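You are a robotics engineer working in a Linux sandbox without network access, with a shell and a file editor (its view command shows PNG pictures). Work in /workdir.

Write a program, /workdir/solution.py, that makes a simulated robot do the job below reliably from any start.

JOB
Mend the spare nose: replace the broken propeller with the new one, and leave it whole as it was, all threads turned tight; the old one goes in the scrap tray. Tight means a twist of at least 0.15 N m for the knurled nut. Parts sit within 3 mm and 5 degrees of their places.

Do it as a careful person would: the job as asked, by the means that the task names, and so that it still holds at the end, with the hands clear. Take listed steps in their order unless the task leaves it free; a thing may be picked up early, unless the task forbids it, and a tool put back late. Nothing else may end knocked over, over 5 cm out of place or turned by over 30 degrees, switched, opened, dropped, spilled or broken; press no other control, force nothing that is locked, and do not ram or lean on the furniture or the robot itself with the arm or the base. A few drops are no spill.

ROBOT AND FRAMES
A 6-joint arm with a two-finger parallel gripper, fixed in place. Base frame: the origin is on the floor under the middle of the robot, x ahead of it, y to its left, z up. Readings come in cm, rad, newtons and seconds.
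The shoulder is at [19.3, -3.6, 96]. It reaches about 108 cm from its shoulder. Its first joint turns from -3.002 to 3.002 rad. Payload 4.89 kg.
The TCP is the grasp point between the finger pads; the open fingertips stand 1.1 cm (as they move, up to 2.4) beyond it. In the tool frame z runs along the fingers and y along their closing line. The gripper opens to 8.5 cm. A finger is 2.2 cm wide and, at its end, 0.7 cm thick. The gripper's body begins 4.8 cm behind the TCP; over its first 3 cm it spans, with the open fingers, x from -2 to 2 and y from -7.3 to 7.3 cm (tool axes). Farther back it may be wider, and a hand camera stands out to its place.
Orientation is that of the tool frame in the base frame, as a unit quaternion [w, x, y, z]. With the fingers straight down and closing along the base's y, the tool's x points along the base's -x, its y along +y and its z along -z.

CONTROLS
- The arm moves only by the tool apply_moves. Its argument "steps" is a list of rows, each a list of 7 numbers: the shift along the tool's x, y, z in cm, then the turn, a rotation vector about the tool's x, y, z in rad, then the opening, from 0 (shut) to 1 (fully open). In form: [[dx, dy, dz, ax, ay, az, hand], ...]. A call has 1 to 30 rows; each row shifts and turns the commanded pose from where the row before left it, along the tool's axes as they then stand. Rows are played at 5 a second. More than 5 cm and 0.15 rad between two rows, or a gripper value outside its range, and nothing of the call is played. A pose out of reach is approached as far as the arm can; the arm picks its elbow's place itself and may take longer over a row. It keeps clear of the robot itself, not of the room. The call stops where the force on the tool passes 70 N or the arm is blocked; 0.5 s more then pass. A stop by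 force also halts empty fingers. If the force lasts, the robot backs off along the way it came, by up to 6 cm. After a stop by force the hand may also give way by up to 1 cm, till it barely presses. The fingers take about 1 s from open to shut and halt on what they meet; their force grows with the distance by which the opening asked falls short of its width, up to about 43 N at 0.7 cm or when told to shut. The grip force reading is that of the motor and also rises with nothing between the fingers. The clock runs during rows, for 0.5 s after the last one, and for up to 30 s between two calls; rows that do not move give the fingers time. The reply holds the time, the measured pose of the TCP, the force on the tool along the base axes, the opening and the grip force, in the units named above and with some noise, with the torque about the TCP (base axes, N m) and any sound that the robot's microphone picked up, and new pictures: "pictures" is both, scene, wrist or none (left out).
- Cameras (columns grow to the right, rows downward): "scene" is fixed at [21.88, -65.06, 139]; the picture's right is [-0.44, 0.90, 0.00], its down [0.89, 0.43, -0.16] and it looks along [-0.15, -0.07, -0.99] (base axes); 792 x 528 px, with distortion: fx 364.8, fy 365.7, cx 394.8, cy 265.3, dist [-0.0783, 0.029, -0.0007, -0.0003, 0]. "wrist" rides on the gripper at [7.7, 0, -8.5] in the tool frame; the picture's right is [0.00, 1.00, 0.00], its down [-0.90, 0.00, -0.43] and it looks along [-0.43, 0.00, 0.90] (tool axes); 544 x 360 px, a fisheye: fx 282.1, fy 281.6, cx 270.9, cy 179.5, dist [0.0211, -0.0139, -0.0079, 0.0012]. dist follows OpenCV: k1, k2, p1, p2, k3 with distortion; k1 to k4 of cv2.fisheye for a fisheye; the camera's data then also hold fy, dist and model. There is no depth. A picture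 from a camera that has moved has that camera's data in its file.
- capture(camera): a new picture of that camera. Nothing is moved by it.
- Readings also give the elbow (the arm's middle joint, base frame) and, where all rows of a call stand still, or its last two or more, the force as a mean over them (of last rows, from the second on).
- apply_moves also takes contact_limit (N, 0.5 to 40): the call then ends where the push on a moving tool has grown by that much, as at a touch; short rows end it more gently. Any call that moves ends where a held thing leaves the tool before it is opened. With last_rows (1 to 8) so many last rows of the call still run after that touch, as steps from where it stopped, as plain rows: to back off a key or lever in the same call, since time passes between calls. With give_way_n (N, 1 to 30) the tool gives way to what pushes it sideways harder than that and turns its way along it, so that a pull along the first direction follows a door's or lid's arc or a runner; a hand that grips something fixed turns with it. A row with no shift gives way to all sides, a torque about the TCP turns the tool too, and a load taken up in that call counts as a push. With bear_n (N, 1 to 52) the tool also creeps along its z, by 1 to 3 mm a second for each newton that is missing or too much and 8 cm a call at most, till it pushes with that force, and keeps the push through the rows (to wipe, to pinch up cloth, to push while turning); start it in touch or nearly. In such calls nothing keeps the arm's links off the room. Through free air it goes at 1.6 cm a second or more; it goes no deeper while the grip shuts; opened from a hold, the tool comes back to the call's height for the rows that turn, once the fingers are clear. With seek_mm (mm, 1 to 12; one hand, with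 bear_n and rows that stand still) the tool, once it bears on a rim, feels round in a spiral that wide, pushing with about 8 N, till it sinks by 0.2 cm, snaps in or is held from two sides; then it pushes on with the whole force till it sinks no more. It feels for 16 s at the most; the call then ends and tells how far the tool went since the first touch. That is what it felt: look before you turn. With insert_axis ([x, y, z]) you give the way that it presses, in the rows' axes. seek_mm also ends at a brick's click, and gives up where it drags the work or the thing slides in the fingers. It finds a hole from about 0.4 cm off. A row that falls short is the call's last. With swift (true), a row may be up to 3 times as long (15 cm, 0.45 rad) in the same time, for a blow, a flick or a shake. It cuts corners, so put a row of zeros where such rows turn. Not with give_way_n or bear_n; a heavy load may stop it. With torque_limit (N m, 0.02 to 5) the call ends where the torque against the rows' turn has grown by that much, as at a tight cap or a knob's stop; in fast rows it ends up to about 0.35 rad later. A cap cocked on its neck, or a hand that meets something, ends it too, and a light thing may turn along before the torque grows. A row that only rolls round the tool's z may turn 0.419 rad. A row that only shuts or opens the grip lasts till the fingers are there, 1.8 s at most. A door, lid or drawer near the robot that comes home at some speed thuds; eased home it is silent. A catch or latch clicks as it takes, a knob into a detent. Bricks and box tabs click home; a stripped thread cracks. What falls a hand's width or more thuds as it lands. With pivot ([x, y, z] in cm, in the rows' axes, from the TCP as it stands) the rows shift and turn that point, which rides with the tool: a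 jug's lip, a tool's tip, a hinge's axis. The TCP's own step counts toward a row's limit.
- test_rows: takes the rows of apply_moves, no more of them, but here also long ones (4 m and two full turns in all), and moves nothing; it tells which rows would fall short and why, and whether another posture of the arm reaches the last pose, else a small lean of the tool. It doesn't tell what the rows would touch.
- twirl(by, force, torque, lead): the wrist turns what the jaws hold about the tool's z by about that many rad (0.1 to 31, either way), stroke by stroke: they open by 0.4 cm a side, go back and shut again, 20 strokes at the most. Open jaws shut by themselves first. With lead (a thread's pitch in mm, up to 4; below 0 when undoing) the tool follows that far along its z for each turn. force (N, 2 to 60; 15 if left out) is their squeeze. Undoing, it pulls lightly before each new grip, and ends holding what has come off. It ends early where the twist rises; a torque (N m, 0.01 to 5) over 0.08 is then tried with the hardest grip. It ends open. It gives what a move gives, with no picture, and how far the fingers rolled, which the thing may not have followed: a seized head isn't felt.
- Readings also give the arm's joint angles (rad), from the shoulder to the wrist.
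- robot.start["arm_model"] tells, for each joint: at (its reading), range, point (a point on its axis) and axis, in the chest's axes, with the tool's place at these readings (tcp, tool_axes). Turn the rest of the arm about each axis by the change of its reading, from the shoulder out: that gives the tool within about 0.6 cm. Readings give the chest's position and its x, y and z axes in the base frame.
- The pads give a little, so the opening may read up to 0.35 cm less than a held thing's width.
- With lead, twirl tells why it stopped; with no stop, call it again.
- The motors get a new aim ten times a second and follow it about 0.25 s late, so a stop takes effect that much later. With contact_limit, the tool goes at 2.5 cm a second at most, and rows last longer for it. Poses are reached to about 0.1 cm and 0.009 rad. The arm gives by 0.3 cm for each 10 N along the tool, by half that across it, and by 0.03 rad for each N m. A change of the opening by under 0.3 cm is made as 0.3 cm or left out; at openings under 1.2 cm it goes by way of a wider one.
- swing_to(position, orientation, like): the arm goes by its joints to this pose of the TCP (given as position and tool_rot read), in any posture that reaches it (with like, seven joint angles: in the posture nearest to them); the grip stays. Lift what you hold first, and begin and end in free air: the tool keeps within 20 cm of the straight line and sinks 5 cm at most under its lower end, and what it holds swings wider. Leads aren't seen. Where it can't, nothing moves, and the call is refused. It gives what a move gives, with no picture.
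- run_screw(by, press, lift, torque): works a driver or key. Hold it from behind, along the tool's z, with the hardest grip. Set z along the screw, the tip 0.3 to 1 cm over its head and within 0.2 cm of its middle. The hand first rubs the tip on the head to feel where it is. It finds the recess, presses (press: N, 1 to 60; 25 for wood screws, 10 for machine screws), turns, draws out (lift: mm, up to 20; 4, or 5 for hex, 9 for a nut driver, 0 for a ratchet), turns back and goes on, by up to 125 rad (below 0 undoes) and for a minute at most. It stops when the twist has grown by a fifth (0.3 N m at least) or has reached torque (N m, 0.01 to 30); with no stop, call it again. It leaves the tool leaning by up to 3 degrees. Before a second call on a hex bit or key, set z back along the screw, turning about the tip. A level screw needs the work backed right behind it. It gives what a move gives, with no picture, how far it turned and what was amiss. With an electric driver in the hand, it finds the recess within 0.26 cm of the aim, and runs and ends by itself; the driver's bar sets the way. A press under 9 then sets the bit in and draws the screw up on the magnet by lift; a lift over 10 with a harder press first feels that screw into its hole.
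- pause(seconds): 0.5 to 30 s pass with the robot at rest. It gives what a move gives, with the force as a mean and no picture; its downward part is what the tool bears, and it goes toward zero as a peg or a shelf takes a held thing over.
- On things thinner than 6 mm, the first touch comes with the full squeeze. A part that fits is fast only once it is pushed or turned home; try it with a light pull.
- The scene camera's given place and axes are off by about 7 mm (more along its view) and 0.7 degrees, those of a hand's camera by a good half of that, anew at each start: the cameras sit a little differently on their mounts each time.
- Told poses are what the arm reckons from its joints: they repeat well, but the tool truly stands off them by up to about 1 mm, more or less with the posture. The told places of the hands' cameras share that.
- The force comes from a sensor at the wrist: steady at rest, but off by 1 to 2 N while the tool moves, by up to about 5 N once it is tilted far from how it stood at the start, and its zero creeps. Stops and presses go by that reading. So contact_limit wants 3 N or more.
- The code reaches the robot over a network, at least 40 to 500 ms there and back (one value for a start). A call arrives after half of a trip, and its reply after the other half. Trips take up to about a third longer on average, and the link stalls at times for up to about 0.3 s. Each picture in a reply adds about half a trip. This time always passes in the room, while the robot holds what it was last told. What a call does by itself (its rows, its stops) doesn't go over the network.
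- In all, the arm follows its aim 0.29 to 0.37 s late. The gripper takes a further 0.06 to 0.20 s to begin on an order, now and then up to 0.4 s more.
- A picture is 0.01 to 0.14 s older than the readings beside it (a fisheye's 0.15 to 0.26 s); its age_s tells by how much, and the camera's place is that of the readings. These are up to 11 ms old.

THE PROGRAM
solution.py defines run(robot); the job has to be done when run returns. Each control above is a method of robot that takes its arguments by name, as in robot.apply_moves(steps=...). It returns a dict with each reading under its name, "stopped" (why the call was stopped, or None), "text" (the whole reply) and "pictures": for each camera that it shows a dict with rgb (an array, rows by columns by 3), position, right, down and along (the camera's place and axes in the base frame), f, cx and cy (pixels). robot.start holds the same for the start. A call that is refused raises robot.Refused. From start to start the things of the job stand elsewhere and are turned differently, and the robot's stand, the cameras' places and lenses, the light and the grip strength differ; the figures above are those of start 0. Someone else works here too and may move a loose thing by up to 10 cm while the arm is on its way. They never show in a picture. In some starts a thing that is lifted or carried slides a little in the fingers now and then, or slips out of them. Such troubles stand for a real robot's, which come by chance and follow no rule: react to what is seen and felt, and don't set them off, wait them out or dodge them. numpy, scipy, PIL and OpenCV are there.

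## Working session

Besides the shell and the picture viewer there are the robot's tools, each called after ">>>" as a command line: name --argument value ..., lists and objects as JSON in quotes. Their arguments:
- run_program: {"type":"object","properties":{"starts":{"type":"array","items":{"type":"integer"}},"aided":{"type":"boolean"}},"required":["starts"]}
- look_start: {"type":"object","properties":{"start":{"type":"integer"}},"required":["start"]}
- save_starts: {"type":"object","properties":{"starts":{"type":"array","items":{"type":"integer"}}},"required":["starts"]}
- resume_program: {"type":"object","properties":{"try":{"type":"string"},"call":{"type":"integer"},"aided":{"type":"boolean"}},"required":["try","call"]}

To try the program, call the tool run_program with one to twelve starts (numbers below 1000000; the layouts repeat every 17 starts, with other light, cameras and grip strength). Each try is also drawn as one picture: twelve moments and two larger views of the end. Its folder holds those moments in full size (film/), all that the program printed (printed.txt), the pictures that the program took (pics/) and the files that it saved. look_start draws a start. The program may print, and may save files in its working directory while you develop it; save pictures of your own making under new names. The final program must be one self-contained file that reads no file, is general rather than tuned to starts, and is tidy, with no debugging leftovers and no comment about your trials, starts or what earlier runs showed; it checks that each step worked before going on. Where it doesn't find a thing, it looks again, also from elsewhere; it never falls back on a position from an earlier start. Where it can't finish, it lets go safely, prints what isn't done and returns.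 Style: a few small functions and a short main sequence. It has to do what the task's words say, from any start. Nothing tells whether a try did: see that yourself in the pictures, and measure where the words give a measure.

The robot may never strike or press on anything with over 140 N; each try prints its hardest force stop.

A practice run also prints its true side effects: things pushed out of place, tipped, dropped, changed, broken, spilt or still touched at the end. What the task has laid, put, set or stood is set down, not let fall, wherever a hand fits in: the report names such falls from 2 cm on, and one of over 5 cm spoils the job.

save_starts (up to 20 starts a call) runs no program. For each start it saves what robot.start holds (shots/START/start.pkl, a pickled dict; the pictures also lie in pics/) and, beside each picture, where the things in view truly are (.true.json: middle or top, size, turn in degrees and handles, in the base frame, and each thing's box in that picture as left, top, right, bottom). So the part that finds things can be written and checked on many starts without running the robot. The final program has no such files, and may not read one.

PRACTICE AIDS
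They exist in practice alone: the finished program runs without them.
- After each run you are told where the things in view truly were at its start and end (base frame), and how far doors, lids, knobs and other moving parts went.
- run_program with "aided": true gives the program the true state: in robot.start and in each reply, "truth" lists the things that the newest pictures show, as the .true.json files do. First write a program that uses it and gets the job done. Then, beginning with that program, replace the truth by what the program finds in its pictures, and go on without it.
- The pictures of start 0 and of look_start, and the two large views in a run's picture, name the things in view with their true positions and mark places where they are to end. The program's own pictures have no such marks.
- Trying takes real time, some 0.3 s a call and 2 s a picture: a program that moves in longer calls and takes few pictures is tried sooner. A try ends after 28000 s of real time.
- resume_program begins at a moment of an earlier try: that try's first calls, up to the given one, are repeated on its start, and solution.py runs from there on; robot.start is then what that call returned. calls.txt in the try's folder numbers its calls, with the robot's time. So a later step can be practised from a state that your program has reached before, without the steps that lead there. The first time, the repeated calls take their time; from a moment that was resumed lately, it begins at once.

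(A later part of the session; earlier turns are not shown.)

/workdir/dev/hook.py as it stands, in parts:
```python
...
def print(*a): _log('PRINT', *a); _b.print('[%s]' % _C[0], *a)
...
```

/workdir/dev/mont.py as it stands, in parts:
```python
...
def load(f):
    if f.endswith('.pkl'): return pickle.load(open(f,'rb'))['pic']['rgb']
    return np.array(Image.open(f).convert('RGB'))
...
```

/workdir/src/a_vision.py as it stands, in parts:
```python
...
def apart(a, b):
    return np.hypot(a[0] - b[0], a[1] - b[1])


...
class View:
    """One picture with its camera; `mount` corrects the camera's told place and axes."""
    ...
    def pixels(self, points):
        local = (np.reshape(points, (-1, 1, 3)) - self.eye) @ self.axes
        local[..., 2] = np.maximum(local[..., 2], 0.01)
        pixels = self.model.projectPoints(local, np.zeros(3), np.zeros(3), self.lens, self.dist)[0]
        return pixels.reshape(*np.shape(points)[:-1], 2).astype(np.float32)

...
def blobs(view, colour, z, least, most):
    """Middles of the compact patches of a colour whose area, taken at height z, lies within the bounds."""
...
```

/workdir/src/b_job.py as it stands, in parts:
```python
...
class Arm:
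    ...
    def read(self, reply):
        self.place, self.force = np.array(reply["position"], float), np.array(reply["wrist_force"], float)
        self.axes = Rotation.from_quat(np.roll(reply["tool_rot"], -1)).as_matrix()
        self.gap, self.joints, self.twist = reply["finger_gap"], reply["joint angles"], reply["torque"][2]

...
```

```bash
cd /workdir && grep -n "" runs/047_start303/log.txt | sed -n '60,420p' | cut -c1-200 | grep -v "  pic " | awk 'NR<=330'
```

```text
60:  #59 apply 117.6 [20.57, -78.5, 92.9] [-0.7, -0.9, 0.1] 0.0 8.51 q7 1.6 
62: -> sight [ 20.6  -78.54  85.04] [0. 0. 0.]
63:    truth [20.4, -78.4, 85.6] [85.1, 86.1] -135.0 0
64:  #61 apply 120.8 [20.57, -78.5, 92.9] [-0.5, -1.3, 0.2] -0.01 0.0 q7 1.6 
65:  #63 apply 126.1 [20.55, -78.52, 92.94] [-0.8, -0.1, 1.0] -0.01 0.0 q7 -1.0 
66:  #65 apply 127.8 [20.55, -78.5, 92.85] [-0.6, 0.2, 0.1] -0.01 0.0 q7 -0.9 {'contact_limit': 10}
67:  #66 apply 130.0 [20.67, -78.59, 90.51] [-0.5, 0.0, 0.5] 0.01 0.0 q7 -0.9 {'contact_limit': 5}
68:  #67 apply 133.2 [20.54, -78.51, 89.36] [-0.1, -0.6, 0.9] 0.0 0.0 q7 -0.9 {'contact_limit': 4}
69:  #68 apply 136.2 [20.57, -78.49, 93.31] [-0.4, -0.2, -0.3] -0.01 0.0 q7 -0.9 
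70:  #70 apply 137.9 [20.54, -78.51, 93.0] [-0.1, -0.3, 0.6] 0.0 0.0 q7 -0.9 
71:GRASP knurled nut [ 20.6  -78.54  85.08] [-0.6  0. ] 0 {'feel': np.False_}
72:  #71 apply 140.1 [20.55, -78.53, 93.04] [-0.8, -0.3, 0.6] -0.01 3.88 q7 -1.0 
73:  #73 apply 141.8 [20.54, -78.53, 92.9] [-0.2, -0.4, -0.6] 0.01 3.88 q7 -1.0 
74:  #75 apply 143.5 [20.65, -78.52, 93.06] [-0.5, -0.3, -0.5] 0.0 3.88 q7 -0.9 {'contact_limit': 10}
75:  #76 apply 146.4 [20.55, -78.62, 88.96] [-1.2, -0.4, 0.8] 0.01 3.88 q7 -1.0 {'contact_limit': 5}
76:  #77 apply 149.6 [20.55, -78.55, 87.58] [-0.5, -0.4, 0.3] 0.02 3.88 q7 -1.0 {'contact_limit': 4}
77:  #78 apply 151.8 [20.55, -78.54, 87.6] [-0.1, 0.1, 0.5] 0.04 2.43 q7 -1.0 
78:  #79 apply 154.3 [20.57, -78.49, 87.61] [0.0, 0.5, 1.0] -0.02 2.36 q7 -1.8 
79:  #80 twirl 217.2 [20.48, -78.47, 87.97] [-0.2, -0.6, 0.5] -0.01 3.61 q7 -2.6 {'by': -25, 'force': 20, 'lead': -1} fingers rolled: -13.439 strokes: 5
80:  #81 twirl 280.0 [20.52, -78.48, 88.17] [-0.4, -0.6, 0.6] -0.01 3.61 q7 -2.6 {'by': -25, 'force': 20, 'lead': -1} fingers rolled: -12.566 strokes: 5
81:  #82 twirl 340.4 [20.45, -78.56, 88.89] [-0.3, 0.2, 0.0] -0.02 2.36 q7 -2.6 {'by': -25, 'force': 20, 'lead': -1} fingers rolled: -12.566 strokes: 5 stopped: it has come off its thread and is still
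82:PARK knurled nut 
83:LOWER [ 12.7  -65.95  74.68] 
84:  #83 apply 343.3 [20.53, -78.63, 92.89] [-0.1, 0.1, -0.5] -0.02 2.36 q7 -2.6 
85:  #85 apply 345.0 [20.54, -78.64, 91.16] [-0.2, -0.1, 0.4] 0.01 2.36 q7 -2.6 
86:  #86 apply 351.2 [12.63, -65.91, 91.13] [0.5, -0.4, 0.5] 0.0 2.36 q7 0.7 
87:  #87 apply 353.8 [12.74, -65.99, 86.47] [0.3, 0.1, 0.3] 0.02 0.0 q7 0.7 {'contact_limit': 10} heard: thud stopped in row 10: the held thing left the tool; the commanded pose is now the measured on
88:PRINT knurled nut: it slipped out of the fingers
89:  #88 apply 355.8 [12.74, -65.99, 86.46] [0.4, 0.0, 1.0] 0.02 1.22 q7 0.7 
90:  #89 apply 358.8 [12.73, -65.93, 90.52] [0.0, 0.0, -0.5] -0.02 1.22 q7 0.7 
91:  #90 apply 360.1 [12.73, -65.96, 92.95] [-0.3, -0.6, -0.3] 0.0 1.22 q7 0.7 
92:SIGHT knurled nut [ 12.74 -65.99  73.98] 
93:  #91 apply 364.7 [12.72, -65.96, 92.94] [-0.4, -0.2, -0.1] -0.01 8.51 q7 -1.6 
95:  #93 apply 371.0 [12.71, -65.95, 92.93] [-0.2, -0.5, 0.2] 0.0 8.51 q7 1.5 
97: -> sight [ 12.81 -65.92  74.74] [0. 0. 0.]
98:    truth [12.7, -65.8, 75.3] [74.8, 75.8] 117.0 0
99:FIT_SHAPE ['blue' '1.1' '0.9' '60' '1.5707963267948966' '0.45' '0.55'] [ 12.81 -65.92  75.54] 
100: -> fit_shape (array([ 12.83, -65.92,  75.02]), np.float64(0.0), 0)
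101:GRASP knurled nut [ 12.81 -65.92  74.74] [-2.36  0.  ] 0.0 {'feel': np.True_}
102:  #95 apply 373.7 [12.71, -65.95, 92.93] [-0.6, -0.6, 0.4] 0.0 3.88 q7 1.5 
103:  #96 apply 376.3 [12.81, -65.94, 93.01] [-1.1, 0.0, -0.4] 0.0 3.88 q7 0.7 
104:  #97 apply 380.9 [12.78, -65.97, 84.69] [-0.6, 0.1, 1.4] 0.02 3.88 q7 0.7 {'contact_limit': 10}
105:  #98 apply 384.4 [12.79, -65.98, 78.8] [-0.5, -0.7, 0.9] 0.02 3.88 q7 0.7 {'contact_limit': 5}
106:  #99 apply 388.1 [12.8, -66.01, 77.03] [-0.3, -0.9, 1.0] 0.03 3.88 q7 0.7 {'contact_limit': 4}
107:  #100 apply 389.4 [12.79, -66.02, 77.25] [-0.8, -0.5, 0.9] 0.01 3.88 q7 0.7 
108:  #101 apply 391.6 [12.79, -66.02, 77.24] [-0.7, -0.9, 0.5] 0.0 2.36 q7 0.7 
109:PARK knurled nut 
110:LOWER [ 12.7  -65.95  74.68] 
111:  #102 apply 394.6 [12.78, -66.0, 81.26] [0.1, 0.0, -0.4] -0.01 2.36 q7 0.7 
112:  #103 apply 396.7 [12.78, -65.95, 91.22] [0.2, -0.7, 0.4] -0.01 2.36 q7 0.7 
113:  #104 apply 398.1 [12.78, -65.96, 91.21] [0.0, -0.8, 0.2] -0.01 2.36 q7 0.7 
114:  #105 apply 402.1 [12.7, -65.97, 84.55] [-0.3, -0.6, 1.0] 0.01 2.36 q7 0.7 {'contact_limit': 10}
115:  #106 apply 405.6 [12.73, -66.0, 78.64] [-0.9, -1.5, 0.4] 0.02 2.36 q7 0.7 {'contact_limit': 5}
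116:  #107 apply 409.0 [12.71, -66.06, 77.23] [-0.7, -0.5, 1.3] 0.02 2.36 q7 0.7 {'contact_limit': 4}
117:  #108 apply 410.8 [12.71, -66.06, 77.23] [-0.5, -0.4, 0.8] 0.01 3.61 q7 0.7 
118:  #109 apply 413.8 [12.71, -66.05, 81.2] [0.1, -0.9, -0.1] -0.01 3.61 q7 0.7 
119:  #110 apply 415.5 [12.75, -65.98, 93.04] [-0.1, -0.5, 0.5] -0.01 3.61 q7 0.7 
120:GRASP washer [ 20.45 -78.56  84.38] [-0.6  0. ] 0 {'feel': np.False_}
121:  #111 apply 417.1 [12.74, -66.0, 93.04] [-0.1, -0.6, 0.9] -0.02 3.61 q7 0.7 
122:  #113 apply 421.2 [20.46, -78.6, 92.99] [-0.2, 0.3, 0.6] 0.01 3.61 q7 -1.0 
123:  #115 apply 422.9 [20.47, -78.5, 93.0] [-0.7, 0.1, -0.1] 0.0 3.61 q7 -1.0 {'contact_limit': 10}
124:  #116 apply 426.1 [20.42, -78.65, 88.43] [-0.6, 0.1, 1.2] 0.0 3.61 q7 -1.0 {'contact_limit': 5}
125:  #117 apply 429.4 [20.44, -78.58, 86.89] [-0.3, -0.2, 0.7] 0.01 3.61 q7 -1.0 {'contact_limit': 4}
126:  #118 apply 431.6 [20.46, -78.56, 86.91] [0.7, 0.7, 0.9] 0.01 2.17 q7 -1.0 
127:PARK washer 
128:LOWER [  9.23 -69.42  74.68] 
129:  #119 apply 434.6 [20.44, -78.53, 90.9] [-0.2, 0.5, -0.4] -0.01 2.17 q7 -1.0 
130:  #121 apply 436.3 [20.44, -78.53, 91.17] [-0.7, -0.3, -0.5] -0.02 2.17 q7 -1.0 
131:  #122 apply 440.1 [9.22, -69.43, 91.15] [-0.4, -0.6, 0.0] 0.0 2.17 q7 0.6 
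132:  #123 apply 443.8 [9.25, -69.41, 84.73] [-0.2, -0.9, 1.2] 0.02 2.17 q7 0.6 {'contact_limit': 10}
133:  #124 apply 447.6 [9.16, -69.43, 78.69] [-0.3, -1.4, 0.6] 0.02 2.17 q7 0.6 {'contact_limit': 5}
134:  #125 apply 450.7 [9.16, -69.39, 77.33] [-0.7, -0.3, 0.4] 0.01 2.17 q7 0.6 {'contact_limit': 4}
135:  #126 apply 452.7 [9.16, -69.39, 77.33] [-0.7, -0.2, 0.5] 0.01 3.46 q7 0.6 
136:  #127 apply 455.7 [9.16, -69.38, 81.37] [-0.7, -0.5, -0.4] -0.01 3.46 q7 0.6 
137:  #128 apply 457.4 [9.16, -69.44, 92.97] [0.5, -0.1, -0.8] -0.01 3.46 q7 0.6 
138:GRASP broken propeller [ 20.45 -78.56  83.38] [-0.6  0. ] 0 {'feel': np.False_}
139:  #129 apply 459.0 [9.16, -69.44, 92.95] [0.5, 0.1, -0.6] -0.02 3.46 q7 0.6 
140:  #131 apply 463.1 [20.46, -78.57, 92.89] [-0.8, -0.9, 0.0] 0.0 3.38 q7 -1.0 
141:  #133 apply 464.8 [20.46, -78.57, 93.0] [-0.3, 0.2, 0.2] 0.01 3.38 q7 -1.0 {'contact_limit': 10}
142:  #134 apply 468.4 [20.44, -78.57, 87.49] [-0.3, 0.1, 0.3] 0.02 3.38 q7 -1.0 {'contact_limit': 5}
143:  #135 apply 471.1 [20.45, -78.55, 86.62] [-0.2, -0.6, 1.5] 0.04 3.46 q7 -1.0 {'contact_limit': 4}
144:  #136 apply 472.5 [20.37, -78.56, 86.84] [-0.5, -0.5, 1.1] 0.02 3.46 q7 -1.0 
145:PRINT broken propeller: something is in the way of the fingers
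146:  #137 apply 474.4 [20.37, -78.56, 86.84] [-0.5, -0.4, 0.8] 0.01 4.71 q7 -1.0 
147:  #138 apply 477.4 [20.39, -78.54, 90.86] [0.0, -0.1, 0.5] 0.0 4.71 q7 -1.0 
148:  #140 apply 479.1 [20.39, -78.57, 93.02] [-1.0, -0.4, -0.5] 0.0 4.71 q7 -1.0 
149:SIGHT broken propeller [ 20.61 -78.53  83.28] 
150:  #142 apply 481.6 [20.58, -78.58, 92.95] [-0.2, 0.3, 0.7] 0.0 8.51 q7 -1.6 
152:  #145 apply 488.8 [20.58, -78.56, 92.95] [-0.2, 0.0, 0.4] 0.01 8.51 q7 1.6 
154:  #148 apply 496.2 [20.58, -78.57, 93.0] [-0.2, -0.7, 0.6] 0.0 8.51 q7 -1.6 
156:  #151 apply 500.5 [20.58, -78.55, 93.0] [0.1, -1.4, 0.1] 0.01 8.51 q7 -0.4 
158: -> sight [ 20.6  -78.55  83.38] [-6.45 -6.44 -0.45]
159:    truth [19.5, -79.4, 83.9] [83.4, 84.4] -135.0 0
160:DRAG_CLEAR broken propeller 
161: -> drag_clear False
162:GRASP broken propeller [ 20.6  -78.55  83.38] [0.78 0.  ] 0 {'feel': np.False_}
163:  #153 apply 504.5 [20.58, -78.55, 92.99] [0.0, -1.1, 0.2] 0.02 3.46 q7 -0.4 
164:  #155 apply 508.8 [20.57, -78.57, 92.96] [-0.5, -0.2, 0.5] 0.01 3.46 q7 -2.3 
165:  #157 apply 510.4 [20.66, -78.58, 92.96] [-0.6, -0.4, 0.4] 0.0 3.46 q7 -2.3 {'contact_limit': 10}
166:  #158 apply 514.0 [20.68, -78.58, 87.46] [-0.5, -0.4, 1.2] 0.04 3.46 q7 -2.3 {'contact_limit': 5}
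167:  #159 apply 517.2 [20.58, -78.5, 85.93] [-0.2, -0.3, 0.7] 0.02 3.46 q7 -2.3 {'contact_limit': 4}
168:  #160 apply 519.4 [20.57, -78.49, 85.94] [-1.3, 0.1, 0.7] 0.02 1.86 q7 -2.3 
169:SCRAP broken propeller 
170:  #161 apply 522.3 [20.57, -78.48, 89.93] [-0.8, -0.2, 0.0] -0.01 1.86 q7 -2.3 
171:  #163 apply 524.0 [20.57, -78.46, 91.17] [-0.2, -0.4, -0.4] 0.0 1.86 q7 -2.3 
172:  test would fall short: row 4, 5 (row 4: joint 3 at its end (1 is at the shoulder); short by 2.9 cm and 0.489 rad; n
173:  test would fall short: row 4, 5 (row 4: joint 3 at its end (1 is at the shoulder); short by 1.2 cm and 0.209 rad; n
174:  test would fall short: row 5 (row 5: joint 3 at its end (1 is at the shoulder); short by 2.6 cm and 0.489 rad; no c
175:  #168 apply 531.9 [13.1, -86.19, 103.12] [-0.3, -0.3, -0.3] 0.0 1.86 q7 1.0 
177:  test would fall short: row 1, 2 (row 1: joint 3 at its end (1 is at the shoulder); short by 3.2 cm and 0.646 rad; n
178:  test would fall short: row 1, 2 (row 1: joint 3 at its end (1 is at the shoulder); short by 2.2 cm and 0.646 rad; n
179:  test would fall short: row 1, 2 (row 1: joint 3 at its end (1 is at the shoulder); short by 1.2 cm and 0.593 rad; n
180:  test would fall short: row 2 (row 2: joint 3 at its end (1 is at the shoulder); short by 0.3 cm and 0.244 rad; no c
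181:  #175 apply 537.1 [12.99, -84.5, 103.31] [-1.3, 0.6, 0.0] 0.01 1.86 q7 -0.3 
183:FIND_TRAY [ 13.61 -92.28  75.44] 14 
184: -> find_tray Box(middle=array([ 13.61, -92.28,  75.44]), heading=np.float64(2.4347343065320897), size=(24.5, 9.5, 2.6))
185:  test would fall short: row 2 (row 2: joint 3 at its end (1 is at the shoulder); short by 6.3 cm and 0.157 rad; no c
186:LOWER [ 14.03 -92.64  74.38] 
187:  test would fall short: row 1 (row 1: joint 3 at its end (1 is at the shoulder); short by 5.8 cm and 0.244 rad; no c
188:  #181 apply 541.9 [14.51, -89.82, 91.15] [-0.4, 0.3, 0.0] 0.02 1.86 q7 -0.9 
189:  #183 apply 546.4 [14.8, -91.86, 84.46] [-0.5, 0.2, 0.4] 0.03 1.86 q7 -0.9 {'contact_limit': 10}
190:  #184 apply 550.2 [14.13, -92.48, 78.33] [-1.1, -0.3, -0.2] 0.04 1.86 q7 -0.9 {'contact_limit': 5}
191:  #185 apply 553.6 [14.14, -92.48, 77.04] [-0.4, -0.9, 1.4] 0.02 1.86 q7 -0.9 {'contact_limit': 4}
192:  #186 apply 555.3 [14.14, -92.48, 77.04] [-0.7, -0.2, 0.9] 0.04 3.12 q7 -0.9 
193:  #187 apply 558.3 [14.47, -92.11, 81.0] [-0.7, 0.1, -0.2] 0.01 3.12 q7 -0.9 
194:  test would fall short: row 1 (row 1: joint 3 at its end (1 is at the shoulder); short by 5.5 cm and 0.052 rad; no c
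195:  test would fall short: row 1 (row 1: joint 3 at its end (1 is at the shoulder); short by 0.9 cm and 0.017 rad; no c
196:  #191 apply 561.2 [14.06, -88.05, 92.98] [-0.9, 0.1, -0.3] 0.01 3.12 q7 -0.9 
197:SIGHT broken propeller [ 14.03 -92.64  74.38] 
198:  test would fall short: row 1 (row 1: joint 3 at its end (1 is at the shoulder); short by 3.0 cm and 0.367 rad; no c
199:  test would fall short: row 1 (row 1: joint 3 at its end (1 is at the shoulder); short by 1.0 cm and 0.192 rad; no c
200:  #195 apply 564.3 [13.68, -88.64, 92.91] [-0.3, -0.1, -0.3] 0.01 8.51 q7 -1.6 
202:  test would fall short: row 2, 3, 4, 5 (row 2: joint 3 at its end (1 is at the shoulder); short by 0.6 cm and 0.314 
203:  test would fall short: row 4, 5 (row 4: joint 3 at its end (1 is at the shoulder); short by 0.6 cm and 0.628 rad; n
204:  #200 apply 571.9 [13.7, -88.67, 92.99] [-0.3, 0.0, 0.5] 0.01 8.51 q7 1.6 
206: -> sight [ 14.   -92.73  74.43] [-7.01  5.85 -0.56]
207:    truth [12.8, -91.7, 74.9] [74.4, 75.4] 140.0 0
208:SIGHT new propeller [ 27.68 -64.42  75.85] 
209:  #202 apply 579.0 [27.63, -64.44, 93.03] [-1.3, -1.2, 0.1] 0.03 8.51 q7 -1.6 
211:  #204 apply 585.3 [27.64, -64.44, 93.04] [-1.4, -0.9, 0.1] 0.01 8.51 q7 1.5 
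213: -> sight [ 27.67 -64.42  75.87] [ 6.4  -6.42  0.03]
214:    truth [27.5, -64.3, 76.5] [76.0, 77.0] -45.0 0
215:BEST_STANCE new propeller 
216: -> best_stance (np.float64(-0.7867886048988675), 0)
217:GRASP new propeller [ 27.67 -64.42  75.87] [-0.79  0.  ] 0.0029513525627834986 {'feel': np.False_}
218:  #207 apply 588.5 [27.64, -64.45, 93.04] [-1.5, -0.9, 0.1] 0.01 3.38 q7 1.5 
219:  #208 apply 592.9 [27.67, -64.44, 93.06] [-1.4, -0.1, -0.5] 0.01 3.38 q7 -0.7 
220:  #209 apply 597.0 [27.62, -64.43, 85.82] [-0.5, 0.1, -0.2] 0.02 3.38 q7 -0.7 {'contact_limit': 10}
221:  #210 apply 600.6 [27.64, -64.38, 79.94] [0.0, 0.1, 0.6] 0.03 3.38 q7 -0.7 {'contact_limit': 5}
222:  #211 apply 603.8 [27.65, -64.38, 78.44] [-0.8, -0.3, 0.5] 0.03 3.38 q7 -0.7 {'contact_limit': 4}
223:  #212 apply 605.8 [27.64, -64.39, 78.44] [-0.7, -0.6, 0.6] 0.03 1.86 q7 -0.7 
224:FIT new propeller 
225:  #213 apply 608.7 [27.64, -64.39, 82.42] [-0.5, 0.0, -0.7] -0.01 1.86 q7 -0.7 
226:  #214 apply 610.9 [27.66, -64.42, 91.22] [-1.2, -0.4, -0.4] 0.0 1.86 q7 -0.7 
227:  #216 apply 614.2 [20.46, -78.64, 91.19] [-0.8, 0.1, 0.4] 0.01 1.86 q7 -1.0 
228:  #218 apply 615.9 [20.44, -78.53, 91.21] [-0.9, 0.2, 0.0] 0.01 1.86 q7 -1.0 {'contact_limit': 10}
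229:  #219 apply 617.5 [20.46, -78.55, 90.52] [-0.2, 0.2, 1.2] 0.03 1.86 q7 -1.0 {'contact_limit': 5}
230:  #220 apply 620.7 [20.54, -78.56, 89.24] [-0.3, -0.3, 0.6] 0.01 1.86 q7 -1.0 {'contact_limit': 4}
231:  #221 apply 629.0 [20.61, -78.6, 85.87] [-1.2, 0.3, 0.8] 0.02 1.86 q7 -1.0 {'bear_n': 6, 'seek_mm': 4} the tool went since the first touch: [0.09, -0.02, 0.0] stopped in row 3: it sank and bears 
232:  #222 apply 630.9 [20.61, -78.6, 85.87] [-0.9, 0.5, 0.4] 0.01 3.12 q7 -1.0 
233:  #223 apply 633.9 [20.62, -78.61, 89.82] [-0.7, 0.1, -0.4] -0.01 3.12 q7 -1.0 
234:  #225 apply 635.6 [20.62, -78.66, 93.02] [-0.2, -0.9, -0.1] -0.01 3.12 q7 -1.0 
235:SIGHT new propeller [ 20.45 -78.56  83.38] 
236:  #227 apply 638.1 [20.45, -78.62, 92.98] [-0.2, -0.1, 0.3] 0.0 8.47 q7 -1.6 
238:  #230 apply 644.7 [20.46, -78.59, 92.96] [-0.5, -0.4, 0.7] 0.01 8.47 q7 1.6 
240: -> sight [ 20.6  -78.55  83.25] [ 7.48 -5.15  0.03]
241:    truth [20.5, -78.4, 83.9] [83.4, 84.4] -34.0 0
242:SIGHT washer [  9.23 -69.42  74.68] 
243:  #232 apply 650.8 [9.22, -69.39, 92.89] [-0.8, -0.2, 0.2] 0.0 8.47 q7 -1.6 
245:  #234 apply 657.5 [9.24, -69.4, 92.91] [0.1, -1.0, 0.2] 0.02 8.47 q7 1.5 
247: -> sight [  9.27 -69.44  74.69] [0. 0. 0.]
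248:    truth [9.1, -69.3, 75.1] [74.8, 75.5] 123.0 0
249:GRASP washer [  9.27 -69.44  74.69] [-2.36  0.  ] 0.0 {'feel': np.True_}
250:  #236 apply 660.9 [9.24, -69.4, 92.92] [0.4, -0.5, 0.2] 0.01 3.57 q7 1.5 
251:  #237 apply 663.5 [9.26, -69.4, 92.92] [-0.5, 0.0, 1.1] 0.0 3.57 q7 0.6 
252:  #238 apply 668.0 [9.25, -69.46, 84.8] [-0.6, 0.0, 0.4] 0.02 3.57 q7 0.6 {'contact_limit': 10}
253:  #239 apply 671.3 [9.28, -69.48, 80.25] [-1.0, 0.7, 1.2] 0.01 3.57 q7 0.6 {'contact_limit': 5}
254:PRINT washer: something is in the way of the hand
255:  #240 apply 673.3 [9.22, -69.45, 80.25] [-3.2, 1.2, 2.0] -0.05 4.71 q7 0.6 
256:  #241 apply 676.3 [9.34, -69.4, 84.19] [-1.4, -0.1, 0.2] 0.0 4.75 q7 0.6 
257:  #242 apply 678.0 [9.28, -69.45, 93.01] [-0.4, -0.3, -0.4] -0.01 4.75 q7 0.6 
258:SIGHT washer [  9.27 -69.44  74.69] 
259:  #243 apply 682.4 [9.3, -69.46, 92.97] [-1.5, -0.1, 0.1] 0.0 8.51 q7 -1.6 
261:  #245 apply 689.1 [9.27, -69.48, 92.97] [-0.8, -0.6, 0.2] 0.01 8.51 q7 1.5 
263: -> sight [  9.29 -69.48  74.79] [0. 0. 0.]
264:    truth [9.1, -69.3, 75.1] [74.8, 75.5] 123.0 0
265:DRAG_CLEAR washer 
266: -> drag_clear False
267:BEST_STANCE washer 
268: -> best_stance (np.float64(3.141592653589793), 0)
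269:GRASP washer [  9.29 -69.48  74.79] [3.14 0.  ] 0.0 {'feel': np.True_}
270:  #248 apply 692.8 [9.27, -69.48, 92.97] [-0.9, -0.3, -0.2] 0.0 3.65 q7 1.5 
271:  #249 apply 694.1 [9.27, -69.49, 92.98] [-1.1, -0.5, 0.1] 0.01 3.65 q7 1.4 
272:  #250 apply 698.7 [9.27, -69.46, 84.82] [-0.3, -0.4, 1.0] 0.02 3.65 q7 1.4 {'contact_limit': 10}
273:  #251 apply 702.5 [9.28, -69.58, 78.89] [-1.0, 0.4, 1.1] 0.01 3.65 q7 1.4 {'contact_limit': 5}
274:  #252 apply 706.4 [9.3, -69.38, 77.06] [-0.7, -0.2, 1.5] 0.02 3.65 q7 1.4 {'contact_limit': 4}
275:  #253 apply 707.7 [9.31, -69.38, 77.27] [-1.2, 0.0, 0.5] 0.01 3.65 q7 1.4 
276:  #254 apply 709.9 [9.31, -69.43, 77.39] [-0.3, -0.5, 0.5] 0.02 2.2 q7 1.4 
277:FIT washer 
278:  #255 apply 712.9 [9.31, -69.41, 81.29] [-1.1, -0.2, -0.2] -0.01 2.2 q7 1.4 
279:  #256 apply 715.0 [9.22, -69.41, 91.21] [-1.1, -0.4, 0.0] 0.0 2.2 q7 1.4 
280:  #258 apply 720.3 [20.41, -78.62, 91.16] [-1.4, 0.4, -0.2] 0.01 2.2 q7 -1.0 
281:  #260 apply 722.0 [20.39, -78.52, 91.24] [-0.8, -0.4, 0.3] 0.0 2.2 q7 -1.0 {'contact_limit': 10}
282:  #261 apply 723.6 [20.46, -78.56, 90.44] [0.2, -0.1, 0.4] 0.03 2.2 q7 -1.0 {'contact_limit': 5}
283:  #262 apply 726.2 [20.44, -78.56, 89.52] [-1.4, 0.9, 0.6] 0.02 2.2 q7 -1.0 {'contact_limit': 4}
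284:  #263 apply 731.6 [20.39, -78.48, 87.0] [-0.9, 0.2, 1.5] 0.01 2.2 q7 -1.0 {'bear_n': 6, 'seek_mm': 4} the tool went since the first touch: [-0.06, 0.06, -2.5] stopped in row 3: it sank and bears 
285:  #264 apply 733.6 [20.39, -78.48, 87.0] [-0.3, 0.2, 0.7] 0.01 3.34 q7 -1.0 
286:  #265 apply 736.5 [20.4, -78.47, 90.96] [-1.3, -0.8, -0.2] 0.0 3.34 q7 -1.0 
287:  #267 apply 738.2 [20.4, -78.45, 92.98] [-1.0, -0.2, -0.2] 0.01 3.34 q7 -1.0 
288:SIGHT knurled nut [ 12.7  -65.95  74.68] 
289:  #268 apply 740.2 [12.62, -65.99, 92.96] [0.0, 0.3, 0.5] 0.01 8.51 q7 -1.6 
291:  #270 apply 746.4 [12.59, -65.96, 92.96] [-0.4, -0.5, 0.5] 0.01 8.51 q7 1.5 
293: -> sight [ 12.87 -66.06  74.68] [0. 0. 0.]
294:    truth [12.7, -65.9, 75.3] [74.8, 75.8] 117.0 0
295:FIT_SHAPE ['blue' '1.1' '0.9' '60' '1.5707963267948966' '0.45' '0.55'] [ 12.87 -66.06  75.48] 
296: -> fit_shape (array([ 12.9 , -66.06,  74.94]), np.float64(0.0), 0)
297:GRASP knurled nut [ 12.87 -66.06  74.68] [-2.36  0.  ] 0.0 {'feel': np.True_}
298:  #272 apply 749.5 [12.59, -65.96, 92.96] [-0.3, -0.7, 0.3] 0.02 3.88 q7 1.5 
299:  #273 apply 752.0 [12.88, -66.06, 92.98] [0.0, -0.3, -0.5] 0.01 3.88 q7 0.7 
300:  #274 apply 756.6 [12.88, -66.1, 84.6] [-0.2, 0.3, 0.6] 0.03 3.88 q7 0.7 {'contact_limit': 10}
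301:  #275 apply 760.2 [12.9, -66.11, 78.75] [-0.6, -0.6, 0.7] 0.02 3.88 q7 0.7 {'contact_limit': 5}
302:  #276 apply 763.9 [12.91, -66.11, 77.03] [-1.3, 0.2, 1.3] 0.01 3.84 q7 0.7 {'contact_limit': 4}
303:  #277 apply 765.3 [12.8, -66.1, 77.26] [-1.1, -0.3, 0.4] 0.01 3.88 q7 0.7 
304:  #278 apply 767.5 [12.8, -66.1, 77.27] [-1.6, 0.0, -0.1] 0.02 2.36 q7 0.7 
305:FIT knurled nut {'proud': 0.6}
306:  #279 apply 770.4 [12.87, -66.05, 81.3] [0.7, -0.6, -0.8] 0.0 2.36 q7 0.7 
307:  #280 apply 772.6 [12.85, -66.05, 91.15] [-0.9, -0.3, -0.4] -0.02 2.36 q7 0.7 
308:  #282 apply 774.5 [14.73, -69.64, 91.19] [-1.5, -0.5, 0.8] 0.0 0.0 q7 0.2  heard: thud stopped in row 4: the held thing left the tool; the commanded pose is now the measured one
309:PRINT knurled nut: it slipped out of the fingers
310:  #283 apply 776.5 [14.73, -69.62, 91.14] [-1.5, 0.0, 0.9] -0.01 1.22 q7 0.2 
311:  #284 apply 779.5 [14.75, -69.63, 95.2] [-1.0, 0.6, 0.1] -0.01 1.22 q7 0.2 
312:  #286 apply 781.1 [14.75, -69.65, 93.01] [-1.3, -1.0, 0.3] 0.03 1.22 q7 0.2 
313:SIGHT knurled nut [ 14.73 -69.64  73.98] 
314:  #288 apply 785.4 [14.75, -69.64, 93.02] [-1.0, 0.2, 0.2] 0.0 8.47 q7 -1.6 
316:  #291 apply 792.0 [14.75, -69.64, 92.98] [-1.1, -0.8, 0.1] 0.01 8.47 q7 1.6 
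318: -> sight [ 13.99 -67.66  74.67] [0. 0. 0.]
319:    truth [13.8, -67.5, 75.3] [74.8, 75.8] 130.0 0
320:FIT_SHAPE ['blue' '1.1' '0.9' '60' '1.5707963267948966' '0.45' '0.55'] [ 13.99 -67.66  75.47] 
321: -> fit_shape (array([ 14.  , -67.66,  74.99]), np.float64(0.0), 0)
322:BEST_STANCE knurled nut 
323: -> best_stance (np.float64(-0.7853981633974483), 0)
324:GRASP knurled nut [ 13.99 -67.66  74.67] [-0.79  0.  ] 0.0 {'feel': np.True_}
325:  #294 apply 795.4 [14.75, -69.64, 92.98] [-0.9, -0.7, 0.2] 0.01 3.88 q7 1.5 
326:  #295 apply 800.2 [14.0, -67.68, 92.97] [-1.1, -0.8, 0.0] 0.0 3.88 q7 -0.9 
327:  #296 apply 804.7 [13.98, -67.67, 84.65] [-0.8, -0.6, 0.2] 0.03 3.88 q7 -0.9 {'contact_limit': 10}
328:  #297 apply 808.3 [13.99, -67.66, 78.62] [-0.3, -0.1, 0.5] 0.02 3.88 q7 -0.9 {'contact_limit': 5}
329:  #298 apply 812.1 [13.98, -67.69, 77.04] [-0.6, 0.0, 0.8] 0.02 3.88 q7 -0.9 {'contact_limit': 4}
330:  #299 apply 813.5 [13.99, -67.66, 77.26] [-1.3, -0.4, 0.2] 0.01 3.88 q7 -0.9 
331:  #300 apply 815.7 [14.0, -67.66, 77.25] [-1.4, -0.3, 0.0] 0.0 2.39 q7 -0.9 
332:FIT knurled nut {'proud': 0.6}
333:  #301 apply 818.6 [14.0, -67.67, 81.24] [-0.2, 0.1, 0.0] -0.01 2.39 q7 -0.9 
334:  #302 apply 820.8 [13.99, -67.65, 91.21] [-1.2, -0.2, -0.2] -0.01 2.39 q7 -0.9 
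335:  #304 apply 823.7 [20.42, -78.48, 91.14] [-1.1, 0.5, 0.6] 0.0 2.39 q7 -1.0 
336:  #306 apply 825.4 [20.38, -78.56, 91.21] [-0.6, 0.8, 0.3] 0.0 2.39 q7 -1.0 {'contact_limit': 10}
337:  #307 apply 827.0 [20.48, -78.6, 90.42] [-0.9, -0.1, 0.5] 0.02 2.39 q7 -1.0 {'contact_limit': 5}
338:  #308 apply 830.0 [20.55, -78.59, 89.31] [0.5, -0.4, 1.2] 0.01 2.39 q7 -1.0 {'contact_limit': 4}
339:  #309 apply 834.4 [20.63, -78.59, 88.17] [-0.1, 0.0, 1.1] -0.01 2.39 q7 -1.0 {'bear_n': 6, 'seek_mm': 4} the tool went since the first touch: [0.11, 0.01, -1.13] stopped in row 3: it sank and bea
340:  #310 twirl 900.6 [20.5, -78.52, 87.97] [0.0, 0.0, 0.0] 0.0 3.61 q7 2.7 {'by': 25, 'force': 20, 'lead': 1, 'torque': 0.3} fingers rolled: 19.373 strokes: 7
341:  #311 twirl 963.3 [20.53, -78.48, 87.92] [-1.1, 0.4, 0.2] 0.01 3.61 q7 2.7 {'by': 25, 'force': 20, 'lead': 1, 'torque': 0.3} fingers rolled: 15.708 strokes: 6
342:  #312 twirl 990.5 [20.59, -78.48, 87.91] [-0.6, -0.2, 0.5] -0.01 3.61 q7 1.6 {'by': 25, 'force': 20, 'lead': 1, 'torque': 0.3} fingers rolled: 2.566 strokes: 3 stopped: the twist at the wrist ros
343:  #313 apply 992.0 [20.59, -78.48, 87.91] [-0.5, -0.3, 0.5] 0.0 3.61 q7 1.6 
344:  #314 apply 997.0 [20.44, -78.56, 87.51] [-0.3, 0.1, 0.4] -0.01 3.61 q7 -1.0 
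345:  #315 apply 999.2 [20.49, -78.5, 87.52] [0.6, 4.0, 0.2] -0.12 2.43 q7 -1.0 
346:  #316 apply 1000.5 [20.48, -78.5, 87.52] [1.5, 3.8, 0.2] 0.0 2.39 q7 -0.9 
347:  #317 apply 1001.9 [20.47, -78.49, 87.51] [1.6, 3.9, -0.9] 0.06 2.39 q7 -0.9 
348:  #318 apply 1003.3 [20.48, -78.49, 87.51] [2.0, 2.5, 0.0] 0.07 2.39 q7 -0.9 
349:  #319 apply 1004.6 [20.46, -78.49, 87.51] [2.1, 4.6, 0.2] 0.13 2.39 q7 -0.9 
350:  #320 apply 1006.0 [20.47, -78.49, 87.51] [0.1, 4.1, 1.1] 0.19 2.36 q7 -0.9 
351:  #321 apply 1007.4 [20.47, -78.49, 87.51] [2.3, 3.9, 1.1] 0.26 2.36 q7 -0.9 
352:  #322 apply 1008.8 [20.48, -78.5, 87.51] [-0.5, 2.5, 0.8] 0.31 2.39 q7 -0.9 
353:  #323 apply 1010.7 [20.39, -78.58, 87.5] [-0.5, 0.0, 1.1] 0.0 3.61 q7 -0.8 
354:  #324 apply 1013.7 [20.4, -78.56, 91.57] [-1.0, -0.2, 0.5] -0.01 3.61 q7 -0.8 
355:  #326 apply 1015.4 [20.39, -78.53, 92.95] [-0.3, 0.4, -0.1] -0.02 3.61 q7 -0.8 
356:SIGHT knurled nut [ 20.45 -78.56  85.08] 
357:  #328 apply 1018.1 [20.47, -78.58, 92.96] [-1.1, -0.4, 0.8] -0.02 8.47 q7 -1.6 
359:  #331 apply 1024.7 [20.5, -78.55, 92.94] [-0.7, 0.8, 0.3] 0.0 8.47 q7 1.6 
361: -> sight [ 20.58 -78.54  85.06] [0. 0. 0.]
362:    truth [20.4, -78.4, 85.6] [85.1, 86.1] 141.0 0
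363:SIGHT spinner cone [  5.98 -72.67  74.68] 
364:  #334 apply 1031.1 [5.88, -72.66, 93.01] [-0.2, 0.5, 0.1] -0.01 8.47 q7 -1.6 
366:  #337 apply 1037.7 [5.9, -72.64, 92.98] [-1.0, -0.3, 0.7] 0.0 8.47 q7 1.6 
368: -> sight [  6.2  -72.7   74.83] [0. 0. 0.]
369:    truth [6.1, -72.5, 77.1] [74.8, 79.3] 124.0 0
370:FIT_SHAPE ['red' '1.85' '4.25' '3' '2.08' '1.0' '1.1'] [  6.2  -72.7   76.23] 
371: -> fit_shape (array([  6.21, -72.68,  74.61]), np.float64(0.0), 0)
372:GRASP spinner cone [  6.2  -72.7   74.83] [-2.36  0.  ] 0.0 {'feel': False}
373:  #339 apply 1040.4 [5.9, -72.64, 92.98] [-0.6, -0.1, 1.0] 0.0 5.47 q7 1.6 
374:  #341 apply 1043.3 [6.16, -72.65, 93.0] [-0.8, -0.3, 0.5] 0.01 5.47 q7 0.6 
375:  #343 apply 1048.0 [6.19, -72.74, 85.18] [-0.5, 0.6, 0.5] 0.01 5.47 q7 0.6 {'contact_limit': 10}
376:  #344 apply 1051.6 [6.2, -72.74, 79.19] [-0.4, -0.5, 1.1] 0.01 5.47 q7 0.6 {'contact_limit': 5}
377:  #345 apply 1054.8 [6.19, -72.74, 77.67] [-1.1, -0.4, 1.4] 0.02 5.47 q7 0.6 {'contact_limit': 4}
378:  #346 apply 1057.0 [6.19, -72.74, 77.68] [-0.9, 0.1, 1.0] 0.02 3.91 q7 0.6 
379:FIT spinner cone {'proud': 0.15}
380:  #347 apply 1059.9 [6.21, -72.71, 81.71] [-0.8, 0.4, 0.7] -0.03 3.91 q7 0.6 
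381:  #349 apply 1062.6 [6.11, -72.7, 92.96] [-0.3, 0.7, -0.4] -0.02 3.91 q7 0.6 
382:  #351 apply 1066.7 [20.5, -78.51, 92.94] [-1.1, 0.2, 0.8] 0.01 3.91 q7 -1.0 
383:  #353 apply 1068.4 [20.39, -78.61, 93.09] [-1.4, 0.1, 0.4] 0.0 3.91 q7 -1.0 {'contact_limit': 10}
384:  #354 apply 1070.5 [20.38, -78.55, 90.83] [-0.4, 0.4, 1.2] 0.01 3.91 q7 -1.0 {'contact_limit': 5}
385:  #355 apply 1076.0 [20.43, -78.53, 87.83] [0.4, -0.5, 1.2] 0.02 3.91 q7 -1.0 {'contact_limit': 4}
386:  #356 apply 1078.6 [20.52, -78.51, 87.42] [1.5, 9.2, 27.6] 0.08 3.91 q7 -1.0 {'bear_n': 27} heard: snap
387:  #357 apply 1080.0 [20.52, -78.51, 87.42] [2.7, 0.1, 10.5] 0.03 3.88 q7 -1.0 
388:  #358 apply 1082.4 [20.52, -78.51, 87.42] [-0.9, -0.1, 0.3] 0.01 5.09 q7 -1.0 
389:  #359 apply 1085.3 [20.4, -78.4, 90.86] [-0.4, 0.2, 1.1] -0.02 5.09 q7 -1.0 
390:  #361 apply 1087.0 [20.42, -78.41, 93.08] [-0.4, 0.1, -0.1] -0.01 5.09 q7 -1.0 
391:SIGHT spinner cone [ 20.45 -78.56  84.48] 
392:  #363 apply 1089.5 [20.49, -78.56, 92.89] [-0.2, 0.3, 0.5] -0.01 8.47 q7 -1.6 
394:  #366 apply 1096.1 [20.49, -78.59, 92.87] [-0.8, -0.1, 0.3] 0.01 8.47 q7 1.6 
396: -> sight [ 20.62 -78.5   84.39] [0. 0. 0.]
397:    truth [20.4, -78.4, 86.8] [84.5, 89.1] -137.0 0
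398:PRINT The nose is mended.
399:  #368 apply 1098.2 [20.49, -78.59, 92.87] [-1.2, -0.3, 0.4] 0.0 8.47 q7 1.6 
400:  #369 apply 1101.8 [20.31, -64.55, 107.04] [-0.5, -0.1, 0.9] -0.01 8.47 q7 0.0 
```

```bash
cd /workdir && head -60 runs/047_start303/log.txt | cut -c1-220; cat dev/mont.py; ls dev
```

```text
  #1 apply 1.2 [50.2, -30.86, 114.04] [-0.2, -0.1, 0.0] -0.01 8.51 q7 -0.9 
FIND_NOSE 
  pic 1
  #3 apply 5.9 [14.16, -66.8, 111.98] [0.0, -0.3, 0.0] 0.0 8.51 q7 -0.1 
  pic 2
  #5 apply 8.4 [26.17, -66.8, 111.97] [-0.7, -0.5, 0.6] 0.01 8.51 q7 0.1 
  pic 3
  #8 apply 12.0 [19.95, -71.33, 103.98] [-1.2, -0.3, -0.1] 0.02 8.51 q7 -1.1 
  pic 4
  #11 apply 16.6 [19.99, -71.4, 104.0] [-1.0, -0.9, 0.7] 0.0 8.51 q7 0.6 
  pic 5
  #14 apply 20.8 [19.97, -71.44, 96.02] [0.8, -0.9, 0.7] 0.02 8.51 q7 -0.4 
  pic 6
  #17 apply 26.4 [20.0, -78.46, 94.9] [-0.4, 0.0, 1.1] 0.01 8.51 q7 1.5 
  pic 7
  #20 apply 32.8 [20.03, -78.45, 94.92] [-0.7, -0.3, 0.6] 0.01 8.51 q7 -1.5 
  pic 8
CALIBRATE 
 -> calibrate [ 0.65  0.05  0.44  0.   -0.   -0.  ]
SIGHT spinner cone [ 20.06 -78.41  84.56] 
  #23 apply 35.6 [20.06, -78.34, 93.14] [-0.4, -0.5, 0.5] 0.01 8.51 q7 -1.6 
  pic 9
  #26 apply 42.2 [20.06, -78.39, 93.12] [-1.3, -0.6, 0.3] 0.02 8.51 q7 1.6 
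  pic 10
 -> sight [ 20.61 -78.53  84.38] [0. 0. 0.]
    truth [20.4, -78.4, 86.8] [84.5, 89.1] -135.0 0
FIND_TRAY [ 20.61 -78.53  75.44] 36 
 -> find_tray Box(middle=array([ 13.61, -92.28,  75.44]), heading=np.float64(2.4085543677521746), size=(24.5, 9.5, 2.6))
  #28 apply 48.6 [20.41, -66.54, 105.88] [-0.2, -0.5, 0.1] -0.01 8.51 q7 -0.4 
  pic 11
SIGHT new propeller [ 27.93 -64.6   74.58] 
  #30 apply 52.3 [27.91, -64.54, 92.81] [-0.3, -1.1, 0.1] 0.01 8.51 q7 -1.6 
  pic 12
  #32 apply 58.6 [27.93, -64.56, 92.85] [0.3, -1.0, 0.2] 0.01 8.51 q7 1.5 
  pic 13
 -> sight [ 27.68 -64.42  75.85] [ 6.41 -6.42 -0.01]
    truth [27.5, -64.3, 76.5] [76.0, 77.0] -45.0 0
GRASP spinner cone [ 20.61 -78.53  84.38] [-0.6  0. ] 0 {'feel': False}
  #34 apply 61.3 [27.93, -64.55, 92.85] [0.6, -1.0, 0.3] 0.0 5.43 q7 1.5 
  #36 apply 66.4 [20.63, -78.51, 92.86] [-1.0, -0.4, 0.6] 0.0 5.43 q7 -1.0 
  #38 apply 68.1 [20.57, -78.57, 92.85] [-0.4, -0.3, 0.0] -0.01 5.43 q7 -1.0 {'contact_limit': 10}
  #39 apply 71.1 [20.62, -78.6, 88.78] [-0.4, -1.1, 0.4] 0.01 5.43 q7 -1.0 {'contact_limit': 5}
  #40 apply 74.5 [20.63, -78.56, 87.19] [-0.6, -0.7, 0.0] 0.0 5.43 q7 -1.0 {'contact_limit': 4}
  #41 apply 76.6 [20.63, -78.57, 87.27] [-0.5, -1.3, 3.1] 0.07 3.91 q7 -1.0 
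PARK spinner cone 
LOWER [  5.98 -72.67  74.68] 
  #42 apply 79.6 [20.62, -78.55, 91.2] [-0.2, -0.7, 0.2] -0.02 3.91 q7 -1.0  heard: pop
  #44 apply 81.3 [20.6, -78.58, 92.86] [-0.8, -0.7, 0.5] -0.02 3.91 q7 -1.0 
  #46 apply 85.4 [6.0, -72.63, 92.91] [-0.2, -0.4, 0.6] 0.0 3.91 q7 0.6 
  #48 apply 89.3 [6.01, -72.59, 87.07] [-0.8, -0.2, 0.8] 0.01 3.91 q7 0.6 {'contact_limit': 10}
  #49 apply 93.0 [5.99, -72.7, 81.04] [-0.2, -0.4, 0.2] 0.02 3.91 q7 0.6 {'contact_limit': 5}
  #50 apply 99.1 [5.99, -72.72, 77.54] [-0.4, -0.3, 0.7] 0.01 3.91 q7 0.6 {'contact_limit': 4}
  #51 apply 101.1 [5.99, -72.72, 77.54] [-0.3, -0.1, 0.4] 0.02 5.13 q7 0.6 
  #52 apply 104.0 [5.96, -72.73, 81.56] [-0.9, -0.5, -0.9] -0.02 5.13 q7 0.6 
  #54 apply 106.1 [5.97, -72.83, 92.79] [-1.1, -0.2, -0.7] -0.02 5.13 q7 0.6 
MEASURE_SHAFT 
SIGHT knurled nut [ 20.61 -78.53  84.98] 
  #56 apply 111.0 [20.56, -78.49, 92.9] [-1.1, -1.4, 0.2] 0.01 8.51 q7 -1.6 
  pic 14
  #59 apply 117.6 [20.57, -78.5, 92.9] [-0.7, -0.9, 0.1] 0.0 8.51 q7 1.6 
import sys,pickle,numpy as np,cv2
from PIL import Image
def load(f):
    if f.endswith('.pkl'): return pickle.load(open(f,'rb'))['pic']['rgb']
    return np.array(Image.open(f).convert('RGB'))
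def mont(ims,cols,out,s=1):
    ims=[cv2.resize(i,None,fx=s,fy=s,interpolation=cv2.INTER_CUBIC) for i in ims]
    h=max(i.shape[0] for i in ims); w=max(i.shape[1] for i in ims)
    rows=(len(ims)+cols-1)//cols
    M=np.zeros((rows*h,cols*w,3),np.uint8)
    for k,i in enumerate(ims):
        if i.ndim==2: i=np.dstack([i]*3)
        M[k//cols*h:k//cols*h+i.shape[0],k%cols*w:k%cols*w+i.shape[1]]=i
    Image.fromarray(M).save(out)
if __name__=='__main__':
    cols=int(sys.argv[1]); s=float(sys.argv[2]); fs=sys.argv[3:]; crop=None
    if ',' in fs[0]: crop=list(map(int,fs[0].split(','))); fs=fs[1:]
    ims=[load(f) for f in fs]
    if crop: ims=[i[crop[1]:crop[3],crop[0]:crop[2]] for i in ims]
    mont(ims,cols,'/tmp/v.png',s)
a_vision_v24.py
aid1.py
aid2.py
aid2_last.py
b_job_v24.py
base.py
cam.py
cradle.py
drops.py
e1.py
e10.py
e11.py
e2.py
e3.py
e4.py
e5.py
e6.py
e7.py
e8.py
e9.py
edgepics.py
hook.py
hubscore.py
m0.npy
mont.py
mounts.pkl
nutedge.py
nutfit.py
plan_cone.py
plan_edge.py
plan_near.py
plan_prop.py
plan_small.py
plan_start.py
plan_start2.py
propsee.py
ringscore.py
stat.py
t.py
```

```bash
cd /workdir && python3 dev/mont.py 2 1.3 runs/047_start303/00{7,8,9}.pkl runs/047_start303/010.pkl && cat > /tmp/t.py <<'E'
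import sys,pickle,numpy as np
sys.path.insert(0,'/workdir')
exec(open('/workdir/src/a_vision.py').read())
np.set_printoptions(precision=2,suppress=True)
m=pickle.load(open('/workdir/runs/047_start303/009.pkl','rb'))['mount']
tip=np.array([20.61,-78.53,86.88])
for n in range(4,11):
    v=View(pickle.load(open('/workdir/runs/047_start303/%03d.pkl'%n,'rb'))['pic'],m)
    print(n,[(np.round(p-tip,2),round(apart(p,tip),2), v.pixels(p)) for p in blobs(v,'orange',tip[2]-3.0,0.3,3)])
E
python3 /tmp/t.py
```

```text
4 [(array([ 14.89, -11.8 ,  -3.  ]), np.float64(18.99), array([197.48, 282.06], dtype=float32)), (array([ 11.97, -15.87,  -3.  ]), np.float64(19.88), array([164.56, 276.09], dtype=float32)), (array([ 10.47, -14.03,  -3.  ]), np.float64(17.51), array([167.52, 265.79], dtype=float32)), (array([ 9.15,  8.35, -3.  ]), np.float64(12.38), array([312.55, 196.99], dtype=float32)), (array([-1.76, -0.19, -3.  ]), np.float64(1.77), array([198.82, 148.81], dtype=float32)), (array([-6.5 , -6.59, -3.  ]), np.float64(9.26), array([132.06, 139.28], dtype=float32)), (array([-0.95, 18.47, -3.  ]), np.float64(18.5), array([362.73,  78.14], dtype=float32))]
5 [(array([-6.56, -6.53, -3.  ]), np.float64(9.25), array([286.61, 241.91], dtype=float32)), (array([11.49,  8.76, -3.  ]), np.float64(14.45), array([356.97,  51.52], dtype=float32)), (array([ 1.33, 18.88, -3.  ]), np.float64(18.93), array([212.88,  21.93], dtype=float32)), (array([18.99, 10.56, -3.  ]), np.float64(21.73), array([406.3 ,   4.72], dtype=float32))]
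6 [(array([-6.46, -6.52, -3.  ]), np.float64(9.18), array([154.62, 173.07], dtype=float32)), (array([33.46, 13.19, -3.  ]), np.float64(35.97), array([539.44, 164.45], dtype=float32)), (array([ 7.86, 10.62, -3.  ]), np.float64(13.22), array([395.15,  85.82], dtype=float32))]
7 [(array([-6.5, -6.5, -3. ]), np.float64(9.19), array([336.94, 230.67], dtype=float32)), (array([ 2.39, 14.73, -3.  ]), np.float64(14.92), array([ 83.48, 115.67], dtype=float32)), (array([  8.45, -19.  ,  -3.  ]), np.float64(20.8), array([501.35,  80.1 ], dtype=float32))]
8 [(array([ 13.61, -12.17,  -3.  ]), np.float64(18.25), array([158.97, 291.1 ], dtype=float32)), (array([15.19,  7.45, -3.  ]), np.float64(16.92), array([346.17, 296.9 ], dtype=float32)), (array([ 7.46,  5.84, -3.  ]), np.float64(9.47), array([336.7 , 240.76], dtype=float32)), (array([  5.95, -18.79,  -3.  ]), np.float64(19.71), array([ 81.92, 232.44], dtype=float32)), (array([ 0.28, -2.13, -3.  ]), np.float64(2.15), array([234.6 , 170.03], dtype=float32)), (array([-1.73, 15.08, -3.  ]), np.float64(15.18), array([449.99, 136.42], dtype=float32)), (array([-6.44, -6.46, -3.  ]), np.float64(9.12), array([164.18,  86.27], dtype=float32))]
9 [(array([ 9.49, 14.63, -3.  ]), np.float64(17.44), array([418.75, 269.18], dtype=float32)), (array([ 8.85, 16.44, -3.  ]), np.float64(18.67), array([436.53, 262.35], dtype=float32)), (array([ 7.98, 13.05, -3.  ]), np.float64(15.3), array([408.8 , 258.37], dtype=float32)), (array([ 7.6 , 14.03, -3.  ]), np.float64(15.95), array([419.23, 254.36], dtype=float32)), (array([ 7.03,  5.57, -3.  ]), np.float64(8.97), array([329.79, 254.34], dtype=float32)), (array([  5.72, -18.52,  -3.  ]), np.float64(19.38), array([ 65.25, 229.1 ], dtype=float32)), (array([ 0.19, -2.07, -3.  ]), np.float64(2.08), array([229.82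, 177.17], dtype=float32)), (array([-1.92, 14.57, -3.  ]), np.float64(14.69), array([454.93, 154.28], dtype=float32)), (array([-6.44, -6.48, -3.  ]), np.float64(9.14), array([158.03,  82.08], dtype=float32))]
10 [(array([-6.49, -6.49, -3.  ]), np.float64(9.18), array([346.64, 239.92], dtype=float32)), (array([ 2.55, 14.16, -3.  ]), np.float64(14.39), array([ 75.15, 132.85], dtype=float32)), (array([  8.43, -18.75,  -3.  ]), np.float64(20.56), array([510.07,  67.08], dtype=float32)), (array([12.56, 14.52, -3.  ]), np.float64(19.2), array([59.74,  2.78], dtype=float32))]
```

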